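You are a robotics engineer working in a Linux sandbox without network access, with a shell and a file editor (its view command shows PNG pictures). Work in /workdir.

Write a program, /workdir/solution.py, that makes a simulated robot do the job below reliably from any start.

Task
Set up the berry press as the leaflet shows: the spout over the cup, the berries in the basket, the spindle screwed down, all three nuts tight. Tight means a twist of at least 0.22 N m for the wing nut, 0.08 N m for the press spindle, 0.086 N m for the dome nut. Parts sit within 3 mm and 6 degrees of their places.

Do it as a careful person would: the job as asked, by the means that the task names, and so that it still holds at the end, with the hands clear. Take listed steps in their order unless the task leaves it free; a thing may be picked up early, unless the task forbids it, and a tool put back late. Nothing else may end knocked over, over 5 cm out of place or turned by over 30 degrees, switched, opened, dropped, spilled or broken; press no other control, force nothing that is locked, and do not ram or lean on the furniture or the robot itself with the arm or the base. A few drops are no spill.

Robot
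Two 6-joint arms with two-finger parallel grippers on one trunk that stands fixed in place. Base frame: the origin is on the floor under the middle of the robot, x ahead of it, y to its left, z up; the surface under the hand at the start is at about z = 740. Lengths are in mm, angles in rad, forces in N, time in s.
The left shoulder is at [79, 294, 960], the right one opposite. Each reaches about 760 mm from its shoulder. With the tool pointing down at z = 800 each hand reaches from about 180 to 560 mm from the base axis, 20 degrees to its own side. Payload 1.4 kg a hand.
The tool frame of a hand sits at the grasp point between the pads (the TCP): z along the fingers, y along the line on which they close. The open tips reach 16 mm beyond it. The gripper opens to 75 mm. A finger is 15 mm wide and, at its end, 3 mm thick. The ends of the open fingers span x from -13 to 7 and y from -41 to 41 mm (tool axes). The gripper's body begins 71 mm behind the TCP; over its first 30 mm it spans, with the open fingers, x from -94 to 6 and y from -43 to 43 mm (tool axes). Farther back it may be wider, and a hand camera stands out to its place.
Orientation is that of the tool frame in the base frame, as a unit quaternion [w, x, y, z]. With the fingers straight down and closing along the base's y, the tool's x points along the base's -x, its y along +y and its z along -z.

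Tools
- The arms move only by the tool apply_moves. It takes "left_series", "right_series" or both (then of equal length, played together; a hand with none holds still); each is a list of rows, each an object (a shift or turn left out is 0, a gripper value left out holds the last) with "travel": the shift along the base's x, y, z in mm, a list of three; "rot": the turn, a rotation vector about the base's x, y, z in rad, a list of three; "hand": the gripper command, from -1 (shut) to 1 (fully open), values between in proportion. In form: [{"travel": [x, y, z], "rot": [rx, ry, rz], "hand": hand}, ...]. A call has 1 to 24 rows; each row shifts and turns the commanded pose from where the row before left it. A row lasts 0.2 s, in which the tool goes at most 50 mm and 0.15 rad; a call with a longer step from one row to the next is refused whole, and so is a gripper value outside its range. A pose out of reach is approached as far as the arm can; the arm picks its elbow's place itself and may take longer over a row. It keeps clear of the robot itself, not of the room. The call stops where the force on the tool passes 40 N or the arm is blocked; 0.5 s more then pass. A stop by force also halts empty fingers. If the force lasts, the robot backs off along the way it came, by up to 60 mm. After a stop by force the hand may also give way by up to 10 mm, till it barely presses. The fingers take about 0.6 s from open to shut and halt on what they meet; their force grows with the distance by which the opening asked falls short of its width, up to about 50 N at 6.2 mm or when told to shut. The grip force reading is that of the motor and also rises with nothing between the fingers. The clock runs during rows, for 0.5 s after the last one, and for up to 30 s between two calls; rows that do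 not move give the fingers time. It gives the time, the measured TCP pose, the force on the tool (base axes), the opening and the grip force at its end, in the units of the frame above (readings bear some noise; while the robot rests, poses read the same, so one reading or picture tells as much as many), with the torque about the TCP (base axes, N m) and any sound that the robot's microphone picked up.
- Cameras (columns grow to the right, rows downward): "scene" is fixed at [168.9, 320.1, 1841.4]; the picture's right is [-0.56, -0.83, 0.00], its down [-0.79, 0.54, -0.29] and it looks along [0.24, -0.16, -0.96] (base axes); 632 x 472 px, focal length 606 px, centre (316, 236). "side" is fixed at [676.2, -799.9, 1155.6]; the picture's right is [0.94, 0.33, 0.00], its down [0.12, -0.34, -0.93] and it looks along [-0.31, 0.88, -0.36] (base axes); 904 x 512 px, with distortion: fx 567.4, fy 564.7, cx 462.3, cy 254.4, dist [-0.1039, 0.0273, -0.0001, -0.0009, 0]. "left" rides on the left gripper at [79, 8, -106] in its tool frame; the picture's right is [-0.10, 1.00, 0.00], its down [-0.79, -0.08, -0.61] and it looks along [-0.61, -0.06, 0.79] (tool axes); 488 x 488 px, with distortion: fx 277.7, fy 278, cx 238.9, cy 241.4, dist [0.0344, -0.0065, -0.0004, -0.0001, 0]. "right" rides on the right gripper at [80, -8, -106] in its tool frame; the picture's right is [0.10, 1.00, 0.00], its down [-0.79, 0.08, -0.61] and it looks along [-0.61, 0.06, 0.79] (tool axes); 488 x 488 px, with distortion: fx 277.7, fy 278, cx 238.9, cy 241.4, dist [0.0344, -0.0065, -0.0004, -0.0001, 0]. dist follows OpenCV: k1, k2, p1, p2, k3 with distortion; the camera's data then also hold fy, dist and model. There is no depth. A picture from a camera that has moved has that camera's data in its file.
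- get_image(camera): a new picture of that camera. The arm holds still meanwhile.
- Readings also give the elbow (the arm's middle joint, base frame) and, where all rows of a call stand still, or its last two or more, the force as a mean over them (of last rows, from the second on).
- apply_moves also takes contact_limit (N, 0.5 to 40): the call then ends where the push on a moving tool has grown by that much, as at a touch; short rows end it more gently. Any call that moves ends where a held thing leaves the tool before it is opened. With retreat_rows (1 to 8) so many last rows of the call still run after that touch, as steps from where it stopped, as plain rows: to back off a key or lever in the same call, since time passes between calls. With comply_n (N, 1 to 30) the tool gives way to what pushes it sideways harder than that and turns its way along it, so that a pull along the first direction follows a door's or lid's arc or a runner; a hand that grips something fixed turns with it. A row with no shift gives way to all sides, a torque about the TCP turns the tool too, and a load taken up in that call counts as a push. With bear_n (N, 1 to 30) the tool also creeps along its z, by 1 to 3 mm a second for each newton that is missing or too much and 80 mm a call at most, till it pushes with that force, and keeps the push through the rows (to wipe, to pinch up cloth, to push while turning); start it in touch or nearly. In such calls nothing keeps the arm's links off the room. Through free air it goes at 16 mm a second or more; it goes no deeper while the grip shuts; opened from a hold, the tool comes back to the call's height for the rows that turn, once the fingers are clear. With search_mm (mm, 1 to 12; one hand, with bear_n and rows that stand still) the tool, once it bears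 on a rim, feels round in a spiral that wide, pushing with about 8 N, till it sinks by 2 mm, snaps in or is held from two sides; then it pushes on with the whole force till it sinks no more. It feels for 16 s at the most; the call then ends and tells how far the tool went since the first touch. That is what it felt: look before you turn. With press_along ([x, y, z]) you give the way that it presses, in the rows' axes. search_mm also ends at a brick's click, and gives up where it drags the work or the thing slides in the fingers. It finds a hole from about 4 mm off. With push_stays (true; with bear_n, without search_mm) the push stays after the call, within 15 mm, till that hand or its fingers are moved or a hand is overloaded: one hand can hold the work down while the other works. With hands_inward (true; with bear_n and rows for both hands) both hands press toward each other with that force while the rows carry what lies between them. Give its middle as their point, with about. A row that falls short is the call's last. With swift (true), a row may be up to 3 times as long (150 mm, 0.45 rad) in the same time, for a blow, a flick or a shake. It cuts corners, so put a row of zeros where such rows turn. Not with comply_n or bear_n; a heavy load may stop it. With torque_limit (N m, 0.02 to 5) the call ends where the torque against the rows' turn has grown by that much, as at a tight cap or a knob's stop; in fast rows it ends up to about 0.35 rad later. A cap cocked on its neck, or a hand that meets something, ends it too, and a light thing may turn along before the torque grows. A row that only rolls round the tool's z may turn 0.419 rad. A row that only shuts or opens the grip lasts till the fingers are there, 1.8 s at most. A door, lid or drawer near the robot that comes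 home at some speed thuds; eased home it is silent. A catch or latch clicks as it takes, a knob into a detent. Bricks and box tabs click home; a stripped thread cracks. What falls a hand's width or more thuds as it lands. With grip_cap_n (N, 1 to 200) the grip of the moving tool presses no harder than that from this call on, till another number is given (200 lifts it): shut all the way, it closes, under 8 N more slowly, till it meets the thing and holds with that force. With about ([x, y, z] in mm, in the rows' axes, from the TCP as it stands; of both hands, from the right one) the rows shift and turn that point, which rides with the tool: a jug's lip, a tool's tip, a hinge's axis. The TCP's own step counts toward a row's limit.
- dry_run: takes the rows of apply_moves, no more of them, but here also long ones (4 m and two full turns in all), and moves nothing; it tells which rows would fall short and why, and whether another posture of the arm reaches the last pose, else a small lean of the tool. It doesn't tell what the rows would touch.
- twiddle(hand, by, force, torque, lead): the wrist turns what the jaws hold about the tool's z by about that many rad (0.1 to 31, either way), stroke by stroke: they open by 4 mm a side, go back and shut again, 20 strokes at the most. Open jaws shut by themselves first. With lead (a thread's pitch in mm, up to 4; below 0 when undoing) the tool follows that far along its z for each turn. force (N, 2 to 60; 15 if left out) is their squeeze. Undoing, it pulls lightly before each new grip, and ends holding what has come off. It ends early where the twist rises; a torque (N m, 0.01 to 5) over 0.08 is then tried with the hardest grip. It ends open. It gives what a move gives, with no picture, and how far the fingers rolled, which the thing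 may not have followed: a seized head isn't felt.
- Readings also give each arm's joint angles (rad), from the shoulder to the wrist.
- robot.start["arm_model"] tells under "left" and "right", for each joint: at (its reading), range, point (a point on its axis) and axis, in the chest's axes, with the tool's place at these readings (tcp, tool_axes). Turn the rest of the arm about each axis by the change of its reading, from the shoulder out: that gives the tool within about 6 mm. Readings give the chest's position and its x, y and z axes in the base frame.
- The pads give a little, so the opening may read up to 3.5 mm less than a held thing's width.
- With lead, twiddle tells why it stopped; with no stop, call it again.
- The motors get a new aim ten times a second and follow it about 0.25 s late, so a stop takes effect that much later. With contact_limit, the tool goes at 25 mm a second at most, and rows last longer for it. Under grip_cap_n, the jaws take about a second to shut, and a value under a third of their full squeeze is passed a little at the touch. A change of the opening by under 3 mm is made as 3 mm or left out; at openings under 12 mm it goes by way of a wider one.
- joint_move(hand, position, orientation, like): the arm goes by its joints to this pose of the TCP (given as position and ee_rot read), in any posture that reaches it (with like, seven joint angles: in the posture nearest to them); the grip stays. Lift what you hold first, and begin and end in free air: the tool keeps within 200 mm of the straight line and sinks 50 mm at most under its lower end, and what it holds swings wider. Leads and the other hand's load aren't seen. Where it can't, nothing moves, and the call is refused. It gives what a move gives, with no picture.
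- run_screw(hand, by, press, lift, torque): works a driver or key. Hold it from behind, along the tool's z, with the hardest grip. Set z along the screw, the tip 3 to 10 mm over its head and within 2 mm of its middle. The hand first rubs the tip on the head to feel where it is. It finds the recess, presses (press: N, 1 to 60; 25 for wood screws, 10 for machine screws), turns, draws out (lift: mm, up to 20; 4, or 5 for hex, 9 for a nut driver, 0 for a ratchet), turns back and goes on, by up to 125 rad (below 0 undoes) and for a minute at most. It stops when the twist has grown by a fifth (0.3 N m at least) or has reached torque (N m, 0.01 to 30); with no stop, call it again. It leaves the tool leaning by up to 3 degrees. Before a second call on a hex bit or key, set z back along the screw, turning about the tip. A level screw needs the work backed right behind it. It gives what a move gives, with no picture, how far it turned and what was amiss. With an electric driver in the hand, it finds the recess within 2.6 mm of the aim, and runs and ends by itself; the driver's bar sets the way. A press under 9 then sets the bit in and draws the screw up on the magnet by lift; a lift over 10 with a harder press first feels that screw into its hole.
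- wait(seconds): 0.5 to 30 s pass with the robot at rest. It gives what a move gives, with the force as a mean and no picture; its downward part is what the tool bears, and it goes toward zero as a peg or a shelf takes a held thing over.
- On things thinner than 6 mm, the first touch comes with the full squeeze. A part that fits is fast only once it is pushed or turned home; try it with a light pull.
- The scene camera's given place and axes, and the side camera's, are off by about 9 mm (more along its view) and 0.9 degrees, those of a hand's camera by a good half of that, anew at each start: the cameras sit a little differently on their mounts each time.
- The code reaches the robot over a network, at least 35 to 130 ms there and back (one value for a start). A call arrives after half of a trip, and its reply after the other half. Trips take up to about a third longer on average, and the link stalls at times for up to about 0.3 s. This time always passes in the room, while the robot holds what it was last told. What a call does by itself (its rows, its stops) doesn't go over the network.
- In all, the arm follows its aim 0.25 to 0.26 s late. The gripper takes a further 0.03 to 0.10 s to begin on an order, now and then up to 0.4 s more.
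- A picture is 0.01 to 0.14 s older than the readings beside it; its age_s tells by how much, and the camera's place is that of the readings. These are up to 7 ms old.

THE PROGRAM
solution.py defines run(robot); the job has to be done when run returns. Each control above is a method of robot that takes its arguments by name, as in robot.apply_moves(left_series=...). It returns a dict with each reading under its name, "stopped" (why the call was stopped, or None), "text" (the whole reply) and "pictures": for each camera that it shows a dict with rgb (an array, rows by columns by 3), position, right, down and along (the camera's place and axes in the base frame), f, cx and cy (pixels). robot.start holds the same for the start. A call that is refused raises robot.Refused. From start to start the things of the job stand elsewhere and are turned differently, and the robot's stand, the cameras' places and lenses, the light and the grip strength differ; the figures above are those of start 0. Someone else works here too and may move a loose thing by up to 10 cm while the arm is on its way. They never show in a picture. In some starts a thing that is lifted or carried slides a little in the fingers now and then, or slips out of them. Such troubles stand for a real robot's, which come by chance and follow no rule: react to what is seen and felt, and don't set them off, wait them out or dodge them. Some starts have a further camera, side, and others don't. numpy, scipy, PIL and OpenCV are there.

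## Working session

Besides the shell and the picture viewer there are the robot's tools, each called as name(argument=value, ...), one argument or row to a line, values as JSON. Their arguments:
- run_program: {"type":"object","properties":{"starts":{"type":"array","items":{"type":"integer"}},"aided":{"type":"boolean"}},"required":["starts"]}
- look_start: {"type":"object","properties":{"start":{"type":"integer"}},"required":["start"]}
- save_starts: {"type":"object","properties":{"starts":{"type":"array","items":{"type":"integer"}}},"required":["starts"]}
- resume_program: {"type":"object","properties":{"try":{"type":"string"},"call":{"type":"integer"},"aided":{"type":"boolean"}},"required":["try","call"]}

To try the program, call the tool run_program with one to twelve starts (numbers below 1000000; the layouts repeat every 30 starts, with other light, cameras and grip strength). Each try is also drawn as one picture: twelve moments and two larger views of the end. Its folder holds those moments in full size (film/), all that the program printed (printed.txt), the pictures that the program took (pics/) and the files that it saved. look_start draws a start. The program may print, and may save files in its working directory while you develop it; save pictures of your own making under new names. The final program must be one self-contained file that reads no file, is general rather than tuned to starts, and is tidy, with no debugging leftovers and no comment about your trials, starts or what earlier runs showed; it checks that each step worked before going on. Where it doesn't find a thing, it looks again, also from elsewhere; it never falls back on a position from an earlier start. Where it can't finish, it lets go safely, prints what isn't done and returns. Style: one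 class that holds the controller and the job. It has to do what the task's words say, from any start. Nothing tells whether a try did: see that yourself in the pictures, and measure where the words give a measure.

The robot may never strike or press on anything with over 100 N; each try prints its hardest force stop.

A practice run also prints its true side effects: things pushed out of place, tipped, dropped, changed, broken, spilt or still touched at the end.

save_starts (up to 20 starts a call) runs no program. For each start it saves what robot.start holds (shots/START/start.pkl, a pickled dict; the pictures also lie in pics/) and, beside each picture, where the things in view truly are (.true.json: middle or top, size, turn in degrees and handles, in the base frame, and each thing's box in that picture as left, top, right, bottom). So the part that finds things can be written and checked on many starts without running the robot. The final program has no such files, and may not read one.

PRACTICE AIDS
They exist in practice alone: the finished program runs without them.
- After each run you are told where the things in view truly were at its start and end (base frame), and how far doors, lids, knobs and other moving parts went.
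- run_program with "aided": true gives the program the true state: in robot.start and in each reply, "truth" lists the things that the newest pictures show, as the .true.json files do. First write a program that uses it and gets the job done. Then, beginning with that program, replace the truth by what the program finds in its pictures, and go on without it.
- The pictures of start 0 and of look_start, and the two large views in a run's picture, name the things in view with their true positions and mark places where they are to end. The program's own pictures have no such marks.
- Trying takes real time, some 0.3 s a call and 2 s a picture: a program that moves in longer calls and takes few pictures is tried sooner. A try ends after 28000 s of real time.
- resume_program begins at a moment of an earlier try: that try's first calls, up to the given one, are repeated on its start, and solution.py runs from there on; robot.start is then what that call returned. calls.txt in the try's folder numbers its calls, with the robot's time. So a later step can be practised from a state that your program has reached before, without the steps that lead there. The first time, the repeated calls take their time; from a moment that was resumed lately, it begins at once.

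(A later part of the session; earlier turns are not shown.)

```bash
cd /workdir && sed -n '505,720p' runs/052_start130/out.txt | cut -c1-170 | grep -v "hunt\|frame share" | grep -n "PLAN\|work in\|Trouble\|gap\|vantage\|SEAT\|poor" | head -60; grep -B4 -A1 "SHORT" runs/052_start1[45]5/out.txt | cut -c1-260
```

```text
7:   work in 0 0 [-0.38 -0.65 37.02] [-1.95 -1.08 37.5   0.47 -0.41 -0.16] entry 27.900000000000006 [1.4 2.  0.9]
11:   work in 0 0 [-0.02 -0.07 30.08] [-1.9   0.51 30.38  0.34  0.39  0.24] entry 27.900000000000006 [-1.   1.4 -0.8]
15:   work in 2.5 0 [-0.98  0.51 30.26] [-3.55  0.08 30.61 -0.14  0.61 -0.3 ] entry 27.900000000000006 [3.3 1.6 0.2]
19:   work in -2.5 0 [-0.98 -2.75 30.01] [-3.21 -1.34 30.33  0.19  0.38  0.02] entry 27.900000000000006 [ 1.   1.1 -1.2]
23:   work in 0 2 [-3.   -1.8  30.07] [-4.9  -1.81 30.39  0.05  0.18 -0.41] entry 27.900000000000006 [ 2.1  0.6 -0.9]
27:   work in 0 -2 [ 0.88 -0.81 30.19] [-1.19 -0.53 30.28  0.27  0.49  0.01] entry 27.900000000000006 [3.9 1.3 0. ]
31:   work in 0 0 [-0.61 -1.14 30.31] [-2.2  -1.06 30.34 -0.06  0.36 -0.16] entry 27.900000000000006 [3.1 1.3 0.4]
35:   work in 5 0 [-0.55  4.18 30.03] [-2.36  4.26 30.56 -0.39  0.68 -0.29] entry 27.900000000000006 [3.6 2.3 0.7]
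39:   work in -5 0 [-1.74 -5.54 30.37] [-2.93 -4.84 30.13  0.02 -0.2  -0.09] entry 27.900000000000006 [ 2.9  1.6 -0.4]
43:   work in 2.5 2.2 [-3.35  2.97 30.01] [-4.37  3.57 30.57 -0.04 -0.18 -0.28] entry 27.900000000000006 [3.5 0.4 0.4]
47:   work in 2.5 -2.2 [ 1.62  1.81 29.74] [-0.29  2.51 29.9   0.07  0.59 -0.05] entry 27.900000000000006 [ 3.   1.2 -0.3]
51:   work in -2.5 2.2 [-3.6  -3.56 30.02] [-4.96 -3.48 29.99  0.15 -0.22  0.22] entry 27.900000000000006 [ 3.3  1.2 -2.1]
55:   work in -2.5 -2.2 [ 0.87 -3.09 29.86] [-1.52 -2.72 30.32  0.02  0.61 -0.19] entry 27.900000000000006 [ 2.7  1.7 -0.7]
59:Trouble: the yoke does not go in
63:PLAN yoke right last lean -0 -0 [0.   0.44 1.61 1.15 1.64 1.77] 990.2
68:   gap 23.9 [-0.28 -0.5   0.32  0.02 -0.08 -0.09] [-0.3 -0.1  0.3]
69:   vantage 131 131 [0. 0. 0.]
79:   work in 0 0 [ 0.03  0.93 23.92] [-0.28  1.27  4.2   0.59  0.85 -0.2 ] entry 27.900000000000006 [ 4.   1.  -0.1]
85:   work in 0 0 [ 0.57  1.08 28.09] [-1.08  2.44  4.31  1.92  1.07 -0.28] entry 27.900000000000006 [ 3.3  0.9 -1.2]
89:   work in 2.5 0 [-0.39 -2.66 32.6 ] [-1.68 -2.71 32.94  0.55  0.48  0.31] entry 27.900000000000006 [ 3.   0.2 -0.4]
94:   work in -2.5 0 [-0.93  1.9  21.42] [-1.3   1.7  -1.08  0.34  1.24 -0.07] entry 27.900000000000006 [ 2.2 -0.3 -0.9]
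100:   work in 0 2 [ 1.03 -0.43 32.56] [-0.39  1.73  4.29  0.7   1.85 -0.2 ] entry 27.900000000000006 [ 4.1  0.9 -0.8]
106:   work in 0 -2 [-1.85  1.64 26.82] [-1.4   0.68  3.98  0.94  0.44 -0.23] entry 27.900000000000006 [ 3.1  1.4 -1.6]
110:   work in 0 0 [ 0.67  0.52 33.12] [-0.1   0.16 33.27  0.52  0.04 -0.25] entry 27.900000000000006 [ 3.   0.6 -0.2]
114:   work in 5 0 [-0.24 -4.06 27.77] [-0.81 -4.58 28.06  0.38  0.45 -0.27] entry 27.900000000000006 [3.9 0.  0.4]
118:   work in -5 0 [ 0.42  4.61 27.82] [-1.05  4.34 27.8   0.54  0.33  0.  ] entry 27.900000000000006 [ 3.8  0.8 -0.6]
122:   work in 2.5 2.2 [ 2.32 -3.31 27.61] [ 0.83 -2.96 27.65  0.55  0.28  0.47] entry 27.900000000000006 [ 2.2  1.3 -0.8]
126:   work in 2.5 -2.2 [-1.62 -1.45 27.79] [-2.48 -2.49 27.92  0.07  0.22  0.17] entry 27.900000000000006 [4.5 0.5 0.1]
130:   work in -2.5 2.2 [ 3.07  2.34 27.98] [ 0.62  1.75 28.07  0.31  0.4  -0.06] entry 27.900000000000006 [ 0.4  1.  -3.2]
136:   work in -2.5 -2.2 [-1.49  2.21 19.14] [-0.77 -0.34  1.22  0.16  0.81 -0.04] entry 27.900000000000006 [3.2 0.6 0.6]
140:Trouble: the yoke does not go in
144:   SEAT yoke [  -1.08    0.99    1.55    0.59    0.   -179.67]
147:PLAN wing 1 right last lean 15 15 [-0.14  0.31  1.66  0.97  1.56 -0.2 ] 1219.9
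152:   gap 16.8 [-0.45 -0.62  0.32  0.22  0.11 -0.09] [ 0.2 -1.  -0.3]
153:   vantage 725 725 [0. 0. 0.]
runs/052_start145/out.txt-cpu 152
runs/052_start145/out.txt-PLAN disc left last lean 15 15 [0.31 0.4  2.04 0.58 1.75 0.7 ] 441.0
runs/052_start145/out.txt-   pinpoint [(7.5, array([0.55, 3.26, 0.  ])), (5.5, array([0.48, 3.16, 0.  ]))]
runs/052_start145/out.txt-   see 0211 disc share 0.70 chi 0.3 [-0.41 -0.43 -0.45 -0.03  0.09 -0.04] 
runs/052_start145/out.txt:   SHORT ["left hand out of reach, approached as far as the arm can: row 11 (row 11: the arm would meet the robot's body; short by 5.0 mm and 0.0 rad)"]
runs/052_start145/out.txt-Trouble: the left arm was stopped: out of reach
--
runs/052_start145/out.txt-   relay 1 2 21.246139262189146
runs/052_start145/out.txt-PLAN spindle right [227.96 108.5  746.5 ] lean 40 40 [ 1.13  0.55  2.16 -0.3   1.62  0.04] 993.4
runs/052_start145/out.txt-   pinpoint [(1.1, array([-1.72,  4.71,  0.03])), (-3.2, array([-1.38,  4.68,  0.07]))]
runs/052_start145/out.txt-   see 0521 spindle share 0.58 chi 0.9 [-1.37  0.73  0.46 -0.33  0.13 -1.38] 
runs/052_start145/out.txt:   SHORT ["right hand out of reach, approached as far as the arm can: row 6 (row 6: the arm would meet the robot's body; short by 11.0 mm and 0.0 rad)"]
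runs/052_start145/out.txt-Trouble: the right arm was stopped: out of reach
--
runs/052_start155/out.txt-   see 0113 spindle share 0.52 chi 1.8 [ 2.28 -1.81  0.77 -0.21 -0.19  0.26] 
runs/052_start155/out.txt-PLAN disc left last lean -0 -0 [ 0.46  0.88  1.24  1.04  1.57 -0.31] 259.0
runs/052_start155/out.txt-   pinpoint [(5.1, array([-1.36, -1.05,  0.  ])), (-2.5, array([1.02, 4.45, 0.  ]))]
runs/052_start155/out.txt-   see 0115 disc share 0.53 chi 0.0 [ 0.08 -0.02  0.01 -0.    0.    0.  ] 
runs/052_start155/out.txt:   SHORT ["left hand out of reach, approached as far as the arm can: row 11 (row 11: the arm would meet the robot's body; short by 4.0 mm and 0.0 rad)"]
runs/052_start155/out.txt-Trouble: the left arm was stopped: out of reach
```

```bash
cd /workdir && wc -l src/*.py && ls runs | tail -20
```

```text
   244 src/p1_geometry.py
   207 src/p2_models.py
   315 src/p3_vision.py
   159 src/p4_arm.py
   316 src/p5_control.py
   262 src/p6_plan.py
   309 src/p7_handle.py
   129 src/p8_screw.py
   136 src/p9_drag.py
   186 src/pa_survey.py
   121 src/pb_job.py
  2384 total
050_start119
050_start120
050_start121
050_start122
050_start123
050_start124
050_start125
051_start115
052_start126
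052_start127
052_start128
052_start129
052_start130
052_start131
052_start132
052_start133
052_start134
052_start144
052_start145
052_start155
```

```bash
cd /workdir && cat src/p1_geometry.py src/p2_models.py
```

```text
"""Sets up the berry press as its leaflet shows.

Every part is found by fitting its known edges to the pictures. The same fits calibrate the
hand cameras and the arms' joint readings, and steer each part onto its seat. The frame is
drawn within reach first, and parts that no hand can take straight to it are handed on by
way of the table. Lengths are in mm, angles in rad; poses are 4 x 4 matrices.
"""
from collections import namedtuple
from copy import copy
from functools import partial
from itertools import product

import cv2
import numpy as np
from numpy.linalg import inv, norm
from scipy.spatial import ConvexHull

PI = np.pi
DEG = PI / 180
UP = np.array([0.0, 0.0, 1.0])
DOWN = np.diag([-1.0, 1.0, -1.0])
TABLE = 740.0
TABLE_HALF = np.array([320.0, 600.0])
STAND = np.array([169.0, 438.0, 854.0])
WOOD = (0.235, -0.41)


# ---------------------------------------------------------------- poses

def rot_x(a):
    c, s = np.cos(a), np.sin(a)
    return np.array([[1, 0, 0], [0, c, -s], [0, s, c]])


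def rot_y(a):
    c, s = np.cos(a), np.sin(a)
    return np.array([[c, 0, s], [0, 1, 0], [-s, 0, c]])


def rot_z(a):
    c, s = np.cos(a), np.sin(a)
    return np.array([[c, -s, 0], [s, c, 0], [0, 0, 1]])


def rot_exp(vector):
    return cv2.Rodrigues(np.array(vector, float))[0]


def rot_log(R):
    v = np.array([R[2, 1] - R[1, 2], R[0, 2] - R[2, 0], R[1, 0] - R[0, 1]]) / 2
    s, c = norm(v), (np.trace(R) - 1) / 2
    if s < 1e-6:
        return v if c > 0 else cv2.Rodrigues(np.ascontiguousarray(R))[0].ravel()
    return v * np.arctan2(s, c) / s


def rot_nearest(M):
    u, _, v = np.linalg.svd(M)
    return u @ v


def pose(R=None, p=(0, 0, 0)):
    T = np.eye(4)
    if R is not None:
        T[:3, :3] = R
    T[:3, 3] = p
    return T


def flat(x, y, yaw=0.0, z=TABLE):
    """The pose of something that stands upright."""
    return pose(rot_z(yaw), (x, y, z))


def apply(T, points):
    return np.asarray(points, float) @ T[:3, :3].T + T[:3, 3]


def shifted(T, d):
    T = T.copy()
    T[..., :3, 3] += d
    return T


def nudged(T, x):
    """T shifted by x[:3] and turned by x[3:] about its own origin, along the outer axes."""
    return pose(rot_exp(x[3:]) @ T[:3, :3], T[:3, 3] + x[:3])


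def offset(T, T0):
    """The x for which nudged(T0, x) is T."""
    return np.concatenate([T[:3, 3] - T0[:3, 3], rot_log(T[:3, :3] @ T0[:3, :3].T)])


def turned(T, centre, vector):
    R = rot_exp(vector)
    return pose(R @ T[:3, :3], centre + R @ (T[:3, 3] - centre))


def unit(v):
    return v / max(norm(v), 1e-9)


def wrap(a, period=2 * PI):
    return (a + period / 2) % period - period / 2


def yaw_of(T):
    return np.arctan2(T[1, 0], T[0, 0])


def lean_of(T):
    return np.arccos(np.clip(T[2, 2], -1, 1))


def aim(heading, tilt=0.0, roll=0.0):
    """A tool that points down, leans its tips toward the heading and rolls about itself."""
    return rot_z(heading) @ rot_y(-tilt) @ rot_z(roll) @ DOWN


# ---------------------------------------------------------------- solids with visible edges

class Lathe:
    """A solid of revolution. Its profile is a list of (r, z, weight of the circle there).

    A circle with a negative weight is no edge, but shows where it is part of the outline.
    """

    def __init__(self, profile, T=None, outline=1.0, step=2.0):
        self.profile = np.array(profile, float)
        self.T = pose() if T is None else T
        self.back = inv(self.T)
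        self.outline, self.step = outline, step
        self.circles, self.bends = [np.zeros((0, 7))], []
        for i, (r, z, weight) in enumerate(self.profile):
            n = int(np.clip(2 * PI * r / step, 16, 90))
            c, s = np.cos(np.arange(n) * 2 * PI / n), np.sin(np.arange(n) * 2 * PI / n)
            circle = np.stack([r * c, r * s, z + 0 * c, -s, c, 0 * c, abs(weight) + 0 * c], 1)
            if weight > 0:
                self.circles.append(circle)
            elif weight < 0:
                faces = [np.stack([dz * c, dz * s, 0 * c - dr], 1) for dr, dz, _ in np.diff(self.profile[i - 1:i + 2], axis=0)]
                self.bends.append((circle, faces))

    def edges(self, eye):
        """Rows of point, tangent and weight along the circles and the outline."""
        e = apply(self.back, eye)
        rows = self.circles + [circle[((e - circle[:, :3]) * faces).sum(2).prod(0) < 0] for circle, faces in self.bends]
        for (r0, z0, _), (r1, z1, _) in zip(self.profile, self.profile[1:]):
            if z1 - z0 > 0.9 and self.outline:
                c = (r0 + (r1 - r0) * (e[2] - z0) / (z1 - z0)) / (np.hypot(e[0], e[1]) + 1e-9)
                for side in (1, -1) if abs(c) < 1 else ():
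                    u = rot_z(np.arctan2(e[1], e[0]) + side * np.arccos(c))[:, 0]
                    rows.append(line(u * r0 + z0 * UP, u * r1 + z1 * UP, self.outline, self.step))
        rows = np.vstack(rows)
        return np.hstack([apply(self.T, rows[:, :3]), rows[:, 3:6] @ self.T[:3, :3].T, rows[:, 6:]])

    def hides(self, points, eye):
        points = apply(self.back, points)
        rays = apply(self.back, eye) - points
        length = norm(rays, axis=1)
        (x, y, z), (dx, dy, dz) = points.T, rays.T / length
        hit = np.zeros(len(points), bool)
        with np.errstate(all="ignore"):
            for (r0, z0, _), (r1, z1, _) in zip(self.profile, self.profile[1:]):
                if z0 == z1:
                    t = (z0 - z) / dz
                    r = np.hypot(x + t * dx, y + t * dy)
                    hit |= (t > 0.3) & (t < length) & ((r - r0) * (r - r1) <= 0)
                    continue
                k = (r1 - r0) / (z1 - z0)
                r, dr = r0 + k * (z - z0), k * dz
                a, b = dx * dx + dy * dy - dr * dr, x * dx + y * dy - r * dr
                root = np.sqrt(b * b - a * (x * x + y * y - r * r))
                for t in ((-b - root) / a, (-b + root) / a):
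                    h = z + t * dz
                    hit |= (t > 0.3) & (t < length) & ((h - z0) * (h - z1) <= 0)
        return hit

    def distance(self, points):
        x, y, z = apply(self.back, points).T
        spans = np.diff(self.profile[:, :2], axis=0)
        d = np.stack([np.hypot(x, y), z], 1)[:, None] - self.profile[:-1, :2]
        along = np.clip((d * spans).sum(2) / (spans ** 2).sum(1), 0, 1)
        return norm(d - along[..., None] * spans, axis=2).min(1, initial=1e3)


class Hull:
    """A convex solid, with the rows of its visible edges."""

    def __init__(self, corners, lines=()):
        self.faces = np.unique(ConvexHull(np.array(corners, float)).equations.round(7), axis=0)
        self.rows = np.vstack([np.zeros((0, 7)), *lines])

    def edges(self, eye):
        return self.rows

    def hides(self, points, eye):
        rays = eye - points
        length = norm(rays, axis=1)
        slope = rays / length[:, None] @ self.faces[:, :3].T + 1e-12
        t = (-0.02 - points @ self.faces[:, :3].T - self.faces[:, 3]) / slope
        leave = np.minimum(np.where(slope > 0, t, 1e9).min(1), length)
        return leave - np.maximum(np.where(slope < 0, t, 0).max(1), 0) > 0.2

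    def distance(self, points):
        return (points @ self.faces[:, :3].T + self.faces[:, 3]).max(1)


def line(a, b, weight, step, trim=0.0):
    u, length = unit(b - a), norm(b - a) - 2 * trim
    n = int(length / step + 1.4)
    points = a + (trim + (np.arange(n)[:, None] + 0.5) * length / n) * u
    return np.hstack([points, np.tile([*u, weight], (n, 1))])


def prism(polygon, z0, z1, weights, T=None, step=2.0, trim=0.0):
    """weights: of the lower, the upper and the upright edges."""
    low, high = (apply(pose() if T is None else T, [(x, y, z) for x, y in polygon]) for z in (z0, z1))
    pairs = (zip(low, np.roll(low, 1, 0)), zip(high, np.roll(high, 1, 0)), zip(low, high))
    lines = [line(a, b, w, step, trim) for w, group in zip(weights, pairs) if w for a, b in group]
    return Hull(np.vstack([low, high]), lines)


def box(x0, x1, y0, y1):
    return [(x0, y0), (x1, y0), (x1, y1), (x0, y1)]


def hidden(solids, points, eye):
    hit = np.zeros(len(points), bool)
    for solid in solids:
        hit |= solid.hides(points, eye)
    return hit


def planar(numbers):
    """Complex numbers as points of the plane."""
    return np.stack([numbers.real, numbers.imag], -1)


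def outside(corners, points):
    """How far points of the plane lie outside the convex outline with these corners."""
    sides = ConvexHull(corners).equations
    return (points @ sides[:, :2].T + sides[:, 2]).max(-1)

# ---------------------------------------------------------------- the parts and the fingers
# Each part has its origin at the middle of its underside. The frame's origin lies under the
# press axis, with the posts along x and the cup toward -y.

POST_X, POST_TOP, SHOULDER, PLATTER, RING_Y = 80.0, 180.6, 152.7, 52.3, -92.8
BASE_PLATE = [(-104.5, 59.7), (-104.5, -60), (-40, -127.5), (40, -127.5), (104.5, -60), (104.5, 59.7)]


def yoke_solids(z):
    return [prism(box(-93.7, 93.7, -11.9, 11.9), z, z + 15.5, (0.7, 1, 0.5), step=2.5, trim=1),
            Lathe([(11.9, 15.5, 0.6), (11.9, 20.2, 1), (7.4, 20.2, 1), (7.4, 15.5, 0)], pose(p=z * UP), step=1.5),
            *[Lathe([(4.7, 15.6, 1.5)], pose(p=(x, 0, z))) for x in (-POST_X, POST_X)]]


SOLIDS = {
    "frame": [
        prism(BASE_PLATE, 3.5, 12, (0.3, 1, 0), step=4, trim=12),
        Lathe([(22.6, 15.5, 0.5), (22.6, 12, 0.3)], pose(p=(0, RING_Y, 0)), 0, 3),
        Lathe([(25, 12, 0), (25, 45.4, 0), (56.7, 45.4, 0.5), (56.7, PLATTER, 1), (0, PLATTER, 0)], outline=0),
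        *[Lathe([(11, 12, 0), (11, 20.6, 0.5), (6.9, 25.4, 0.3), (6.9, SHOULDER, 1), (3.9, SHOULDER, 0.3),
                 (3.9, POST_TOP, 1), (0, POST_TOP, 0)], pose(p=(x, 0, 0)), step=2.5) for x in (-POST_X, POST_X)]],
    "cup": [Lathe([(0, 0, 0), (20.45, 0, 0.5), (24, 31.6, 0.5), (24.3, 33.1, -1), (23.9, 34.15, -1), (22.8, 34.6, -1),
                   (21.75, 34.15, -1), (21.3, 33.1, -1), (21.3, 31.6, 0), (17.2, 3, 0.3), (0, 3, 0)])],
    "pan": [
        Lathe([(0, 0, 0), (49.3, 0, 0.5), (50, 20, 1), (46.9, 20, 1), (46.9, 4.2, 0.5), (3.7, 4.2, 0.5),
               (3.7, 11, 1), (0, 11, 0)], step=2.5),
        prism(box(-9, 9, -82, -50), 1.3, 3.8, (0.5, 0.3, 0)),
        *[prism(box(x, x + 3, -82, -50), 3.8, 13, (0, 1, 0.5)) for x in (-9, 6)]],
    "disc": [Lathe([(5.3, 0, 0.3), (26.5, 0, 0.6), (26.5, 9.2, 1), (5.3, 9.2, 1.5), (5.3, 0, 0)])],
    "basket": [Lathe([(27.1, 0, 0.3), (30, 0, 0.6), (30, 67, 1), (27.1, 67, 1), (27.1, 0, 0)])],
    "berries": [Lathe([(0, 0, 0), (19.3, 0, -1), (23, 4.1, -1), (24.1, 12.4, -1), (24.4, 25.6, -1), (22.3, 36.3, -1),
                       (13.7, 41, -1), (0, 41.5, 0)])],
    "plate": [Lathe([(0, 0, 0), (26.5, 0, 0.5), (26.5, 9, 1), (10, 9.9, 0.6), (10, 32, 1), (0, 32, 0)])],
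    "yoke": yoke_solids(0),
    "wing": [
        Lathe([(0, 0, 0), (9, 0, 0.7), (9.2, 10.3, 1), (4.4, 10.3, 1), (4.4, 2, 0), (0, 2, 0)], step=1.5),
        *[prism([(8 * s, 2.4), (18.2 * s, 7.6), (20.6 * s, 18.8), (13.5 * s, 21.3), (8.3 * s, 11)], -2, 2,
                (1, 1, 1), pose(rot_x(PI / 2)), 1.5) for s in (-1, 1)]],
    "spindle": [Lathe([(0, 0, 0), (5.3, 0, 1), (6.8, 1.5, 0), (6.8, 44.2, 0.3), (13.1, 44.2, 1), (13.1, 56.1, 1),
                       (3.8, 56.1, 0.3), (3.8, 74, 1), (0, 74, 0)], step=1.5)],
    "handle": [
        Lathe([(4.4, 0, 0.5), (13.9, 0, 1), (13.9, 10, 0.6), (4.4, 10, 1), (4.4, 0, 0)], step=1.5),
        *[Lathe([(3.8, 13, 0), (3.85, 27.1, 0), (5.1, 30.1, 0), (5.1, 36.6, 0), (2.7, 38.5, 0.7), (0, 39, 0)],
                pose(rot_z(k * PI / 2) @ rot_y(PI / 2), (0, 0, 5.2)), step=1.5) for k in range(4)]],
    "dome": [Lathe([(0, 0, 0), (9.5, 0, 1), (9.5, 7.9, 0.5), (9.05, 8.9, 0), (9.05, 12, 0.3), (6.9, 16, 0.3),
                    (4.6, 19.1, 0.3), (0, 19.1, 0)], step=1.2)],
    "leaflet": [prism([(-96, 0), (97, 0), (60, 265), (50, 265)], -210, 210, (1, 1, 1), pose(rot_z(PI / 2) @ rot_x(PI / 2)), 12)],
    "holder": [Lathe([(0, 0, 0), (28, 0, 0.6), (28, 25.8, 1), (7.8, 25.8, 1), (7.8, 4, 0.2), (0, 4, 0)])],
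}

# How much brighter, redder and bluer than the table each kind of thing is on the whole, as logarithms.
STEEL, BRASS = (0, -0.12, 0.22), (-0.43, 0.135, -0.4)
TINTS = {"frame": (-0.66, 0.52, 0.16), "cup": (-0.1, -0.12, 0.25), "pan": STEEL, "disc": (-0.14, 0.07, -0.11),
         "basket": (-0.17, -0.03, 0.08), "berries": (-0.52, 0.43, 0.38), "plate": STEEL, "yoke": (-0.79, 0.56, 0.05),
         "wing": BRASS, "spindle": (-0.12, -0.06, 0.14), "handle": (-0.77, -0.04, 0.14), "dome": BRASS,
         "leaflet": (0.22, -0.04, 0.24), "holder": (-0.9, 0.25, 0.08)}

# The share of a kind's edges that has to show for a match to be more likely right than wrong.
SHARES = {"frame": 0.25, "cup": 0.32, "pan": 0.3, "disc": 0.35, "basket": 0.36, "berries": 0.33, "plate": 0.37, "yoke": 0.27,
          "wing": 0.3, "spindle": 0.29, "handle": 0.28, "dome": 0.38, "leaflet": 0.17, "holder": 0.28}

# The order in which the kinds are sought in a picture: the plainest first, and together those that may be mixed up.
ROUNDS = [["frame"], ["leaflet"], ["yoke", "holder", "handle", "berries", "pan"], ["cup", "plate", "disc", "wing", "dome"],
          ["basket", "spindle"]]

# Sections of a finger in the tool frame: z and thickness at its front, x, y and z of its back edge.
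FINGER = [(15, 2.95, 5.1, 0.06, 15), (8, 4.27, -3.5, 0.04, 14.42), (-2, 6.0, -10.56, 0.15, 7.37),
          (-12, 7.85, -16.35, 0.19, 1.09), (-28, 14.51, -24.57, 0.78, -7.79),
          (-44, 21.21, -32.81, 1.35, -16.75), (-56, 26.01, -40.34, 1.82, -25.32)]
ROBOT = Hull(STAND * list(product((-1, 1), repeat=3)))
RAIL = Hull([(x, y, z) for x in (-94, 9) for y in (-110, 110) for z in (-100, -55)])


def finger_solids(gap, pad=0.0):
    """Both fingers at this opening; with pad, widened by that much to mask what lies near them."""
    solids = []
    for s in (-1, 1):
        cuts = [np.array([(7.09, s * (gap / 2 + thick + pad), z + pad), (xb, s * (gap / 2 + yb - pad), zb + pad),
                          (7.09, s * (gap / 2 + 0.39 - 0.06 * z - pad), z + pad)]) for z, thick, xb, yb, zb in FINGER]
        if pad:
            cuts.append(cuts[-1] + [(0, 0, -2), (-30, 0, -32), (0, 0, -2)])
            solids += [Hull(np.vstack(cuts[:4])), Hull(np.vstack(cuts[3:]))]
            continue
        for a, b in zip(cuts, cuts[1:]):
            lines = [line(p, q, w, 1.5) for p, q, w in zip(a, b, (1, 1, 0.3))]
            solids.append(Hull(np.vstack([a, b]), lines + [line(a[0], a[2], 3, 1.5)] * (a is cuts[0])))
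    return solids


def pinch(point, heading, tilt, depth):
    """The tool's pose that has the middle of the pads at point, and the tips depth below it."""
    R = aim(0, tilt)
    ahead, _, height = R @ np.transpose([(7.1, 0, -20), (7.1, 0, 15.3), (-3.5, 0, 14.4), (-11, 0, 7), (-11, 0, -20)])
    tip = height.argmin()
    level = height[tip] + depth
    middle = np.mean([np.interp(level, height[tip::way], ahead[tip::way]) for way in (1, -1)])
    return pose(rot_z(heading), point) @ pose(R, (-middle, 0, -level))


class Grip:
    """A way to pinch a part as it lies on the table.

    The pads go to one of the points, at one of the headings and tilts (in degrees), and the tips reach
    depth below it; grounded tips then rest on something. The hand comes in open by width + spare.
    """

    def __init__(self, points, headings, depth, width, spare=22, squeeze=200, grounded=True, risk=0,
                 tilts=(-25, -12, 0, 15, 25, 35, 42, 48, 52)):
        self.width, self.spare, self.squeeze, self.grounded, self.risk = width, spare, squeeze, grounded, risk
        self.height, self.open = points[0][2], min(width + spare, 75)
        self.pinches = np.array([pinch(point, np.arctan2(point[1], point[0]) * (width == 3) + heading * DEG, tilt * DEG, depth)
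                                 for point in points for heading in headings for tilt in tilts])
        self.grasps = self.strains = None

    def fits(self, gap):
        """Whether the fingers, shut to this opening, have the part between them."""
        return max(self.width - 5, 0.8) < gap < self.width + 4


FAR = dict(grounded=False, tilts=(25, 40, 48, 53, 57, 59, 61))
RIM = [48.5 * rot_z(a * DEG)[:, 0] + 14 * UP for a in range(-45, 226, 15)]
COLLAR = 12.5

# For each part: how many turns leave it alike, its weight, the grip that sets it in its place,
# and shallow or askew grips that only serve to bring it nearer.
HANDLING = {
    "cup": (24, 0.5, Grip([(0, 0, 22)], [0], 13, 44, 20, 25, False)),
    "pan": (1, 2.1, Grip(RIM, [-90, 90], 7.5, 3, grounded=False)),
    "disc": (24, 0.2, Grip([(0, 0, 5.5)], [0], 5.5, 53, 20)),
    "basket": (24, 1.5, Grip([(0, 0, 50)], [0], 13, 60, 15, 25, False)),
    "berries": (24, 0.4, Grip([(0, 0, 29)], [0], 6, 47, 24, 5, False)),
    "plate": (24, 0.7, Grip([(0, 0, 21)], [0], 11.5, 20, 18), Grip([(0, 0, 27)], [0], 7, 20, **FAR)),
    "yoke": (2, 4.6, Grip([(x, 0, 9) for x in (0, -30, 30, -60, 60, -84, 84)], [0], 9, 24),
             Grip([(0, 0, 18.5)], range(45, 136, 9), 3, 24, 14, tilts=FAR["tilts"])),
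    "wing": (2, 0.2, Grip([(0, 0, 5.5)], [0], 5.5, 18.4), Grip([(0, 0, 5.5)], [-36, -18, 18, 36], 5.5, 18.4, 26),
             *[Grip([(-16.5 - x, 0, 16)], range(-30, 31, 10), 4, 4, risk=0.6 * x, **FAR) for x in (0, 3, 5.5)]),
    "spindle": (24, 1.0, Grip([(COLLAR, 0, 12)], [0, 180], 12, 26, tilts=(-36, -25, -12, 0, 15, 30, 42, 48, 52)),
                Grip([(COLLAR, 0, 12)], [-22, 22, 158, 202], 12, 26, 28),
                Grip([(COLLAR - 1.3, 0, 23)], [*range(-120, -59, 10), *range(60, 121, 10)], 3, 12, **FAR)),
    "handle": (4, 0.5, Grip([(0, 0, 5.5)], [45], 5.5, 27.8, 18)),
    "dome": (24, 0.2, Grip([(0, 0, 6)], [0], 6, 19)),
}

# The leaflet's steps: the part that each one sits on and its place from there, the heights above
# that place at which it enters and at which it is let go, and how far it may lie aside.
Step = namedtuple("Step", "on place entry release play")
STEPS = {
    "cup": Step(None, (0, RING_Y, 12), 3.5, 0, 1.5),
    "pan": Step(None, (0, 0, PLATTER), 6.3, 0, 1.5),
    "disc": Step("pan", (0, 0, 4), 6.8, 0, 1.5),
    "basket": Step("disc", (0, 0, 0), 9.2, 0, 1.5),
    "berries": Step("basket", (0, 0, 9.2), 58, 40, 5),
    "plate": Step("basket", (0, 0, 50.5), 16.5, 0, 1.5),
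    "yoke": Step(None, (0, 0, SHOULDER), POST_TOP - SHOULDER, 0, 1.5),
    "wing 1": Step(None, (-POST_X, 0, SHOULDER + 15.5), 12.4, 7.8, 1.5),
    "wing 2": Step(None, (POST_X, 0, SHOULDER + 15.5), 12.4, 7.8, 1.5),
    "spindle": Step(None, (0, 0, SHOULDER - 12), 32.2, 24.3, 1.5),
    "handle": Step("spindle", (0, 0, 56.1), 17.9, 0, 1.5),
    "dome": Step("spindle", (0, 0, 66.9), 7.1, 7.1, 1.5),
}

# A thread's pitch, the twist that makes it tight, the height on the part at which the fingers
# turn it, and the opening at which they go round it.
Thread = namedtuple("Thread", "pitch tight grip open")
THREADS = {"wing": Thread(1.25, 0.22, 7, 50), "spindle": Thread(6.0, 0.08, 48, 40), "dome": Thread(1.25, 0.086, 6, 33)}
RESTS = {"spindle": pose(rot_y(81.6 * DEG), (-37, 0, 6.5))}


class Part:
    """A thing on the table. It lies at spot (x, y, yaw), sits at seat in the frame, or is in a hand."""

    def __init__(self, name, slot):
        self.name, self.kind, self.slot = name, name.split()[0], slot
        self.solids, self.rest = SOLIDS[self.kind], RESTS.get(self.kind, pose())
        self.step, self.enough = STEPS.get(name), {"frame": 0.42, "cup": 0.42, "berries": 0.27, "spindle": 0.25}.get(name, 0.33)
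        self.spot = self.seat = self.origin = None
        self.trust, self.caught = 0.0, False
        self.points = np.vstack([solid.edges(eye)[:, :3] for solid in self.solids for eye in 900 * np.eye(3)])
        self.cloud = self.points[::len(self.points) // 90 + 1]
        self.size, self.centre = norm(self.points, axis=1).max(), self.points.mean(0)
        self.top = apply(self.rest, self.points)[:, 2].max()
        self.radius = norm(apply(self.rest, self.points)[:, :2], axis=1).max()
        self.tint = np.array(TINTS[self.kind])
        self.turns, self.weight, *self.grips = HANDLING.get(self.kind, (24 if name == "holder" else 1, 0))
        self.grip = self.grips[0] if self.grips else None
        self.yaws = 1 if self.kind in RESTS else self.turns
        self.alike = np.array([pose(rot_z(2 * PI * k / self.turns)) for k in range(self.turns)])
        for grip in self.grips:
            grip.grasps = self.alike[:None if grip is self.grip else self.yaws] @ (inv(self.rest) @ grip.pinches)[:, None]
            grip.strains = (self.weight * np.cross(grip.pinches[:, :3, 3], grip.pinches[:, :3, 1])[:, 2] / 170) ** 2 + grip.risk

    def footprint(self, T):
        """Evenly spaced points round the outline that the part has from above at the pose T."""
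        corners = cv2.convexHull(apply(T, self.points)[:, :2].astype(np.float32))[:, 0] @ (1, 1j)
        corners = np.append(corners, corners[0])
        marks = np.append(0, np.cumsum(np.abs(np.diff(corners))))
        return planar(np.interp(np.linspace(0, marks[-1], int(marks[-1] / 25) + 9)[1:], marks, corners))

    def spot_at(self, T):
        """The spot of the part at the pose T, turned as little from its known spot as its symmetry allows."""
        T, known = T @ inv(self.rest), 0 if self.spot is None else self.spot[2]
        return np.array([*T[:2, 3], known + wrap(yaw_of(T) - known, 2 * PI / self.yaws) * (self.yaws < 24)])

    def lift(self, grip):
        """How far above its hold the hand hovers on the table."""
        return max(45.0, self.top - grip.height + 35)
```

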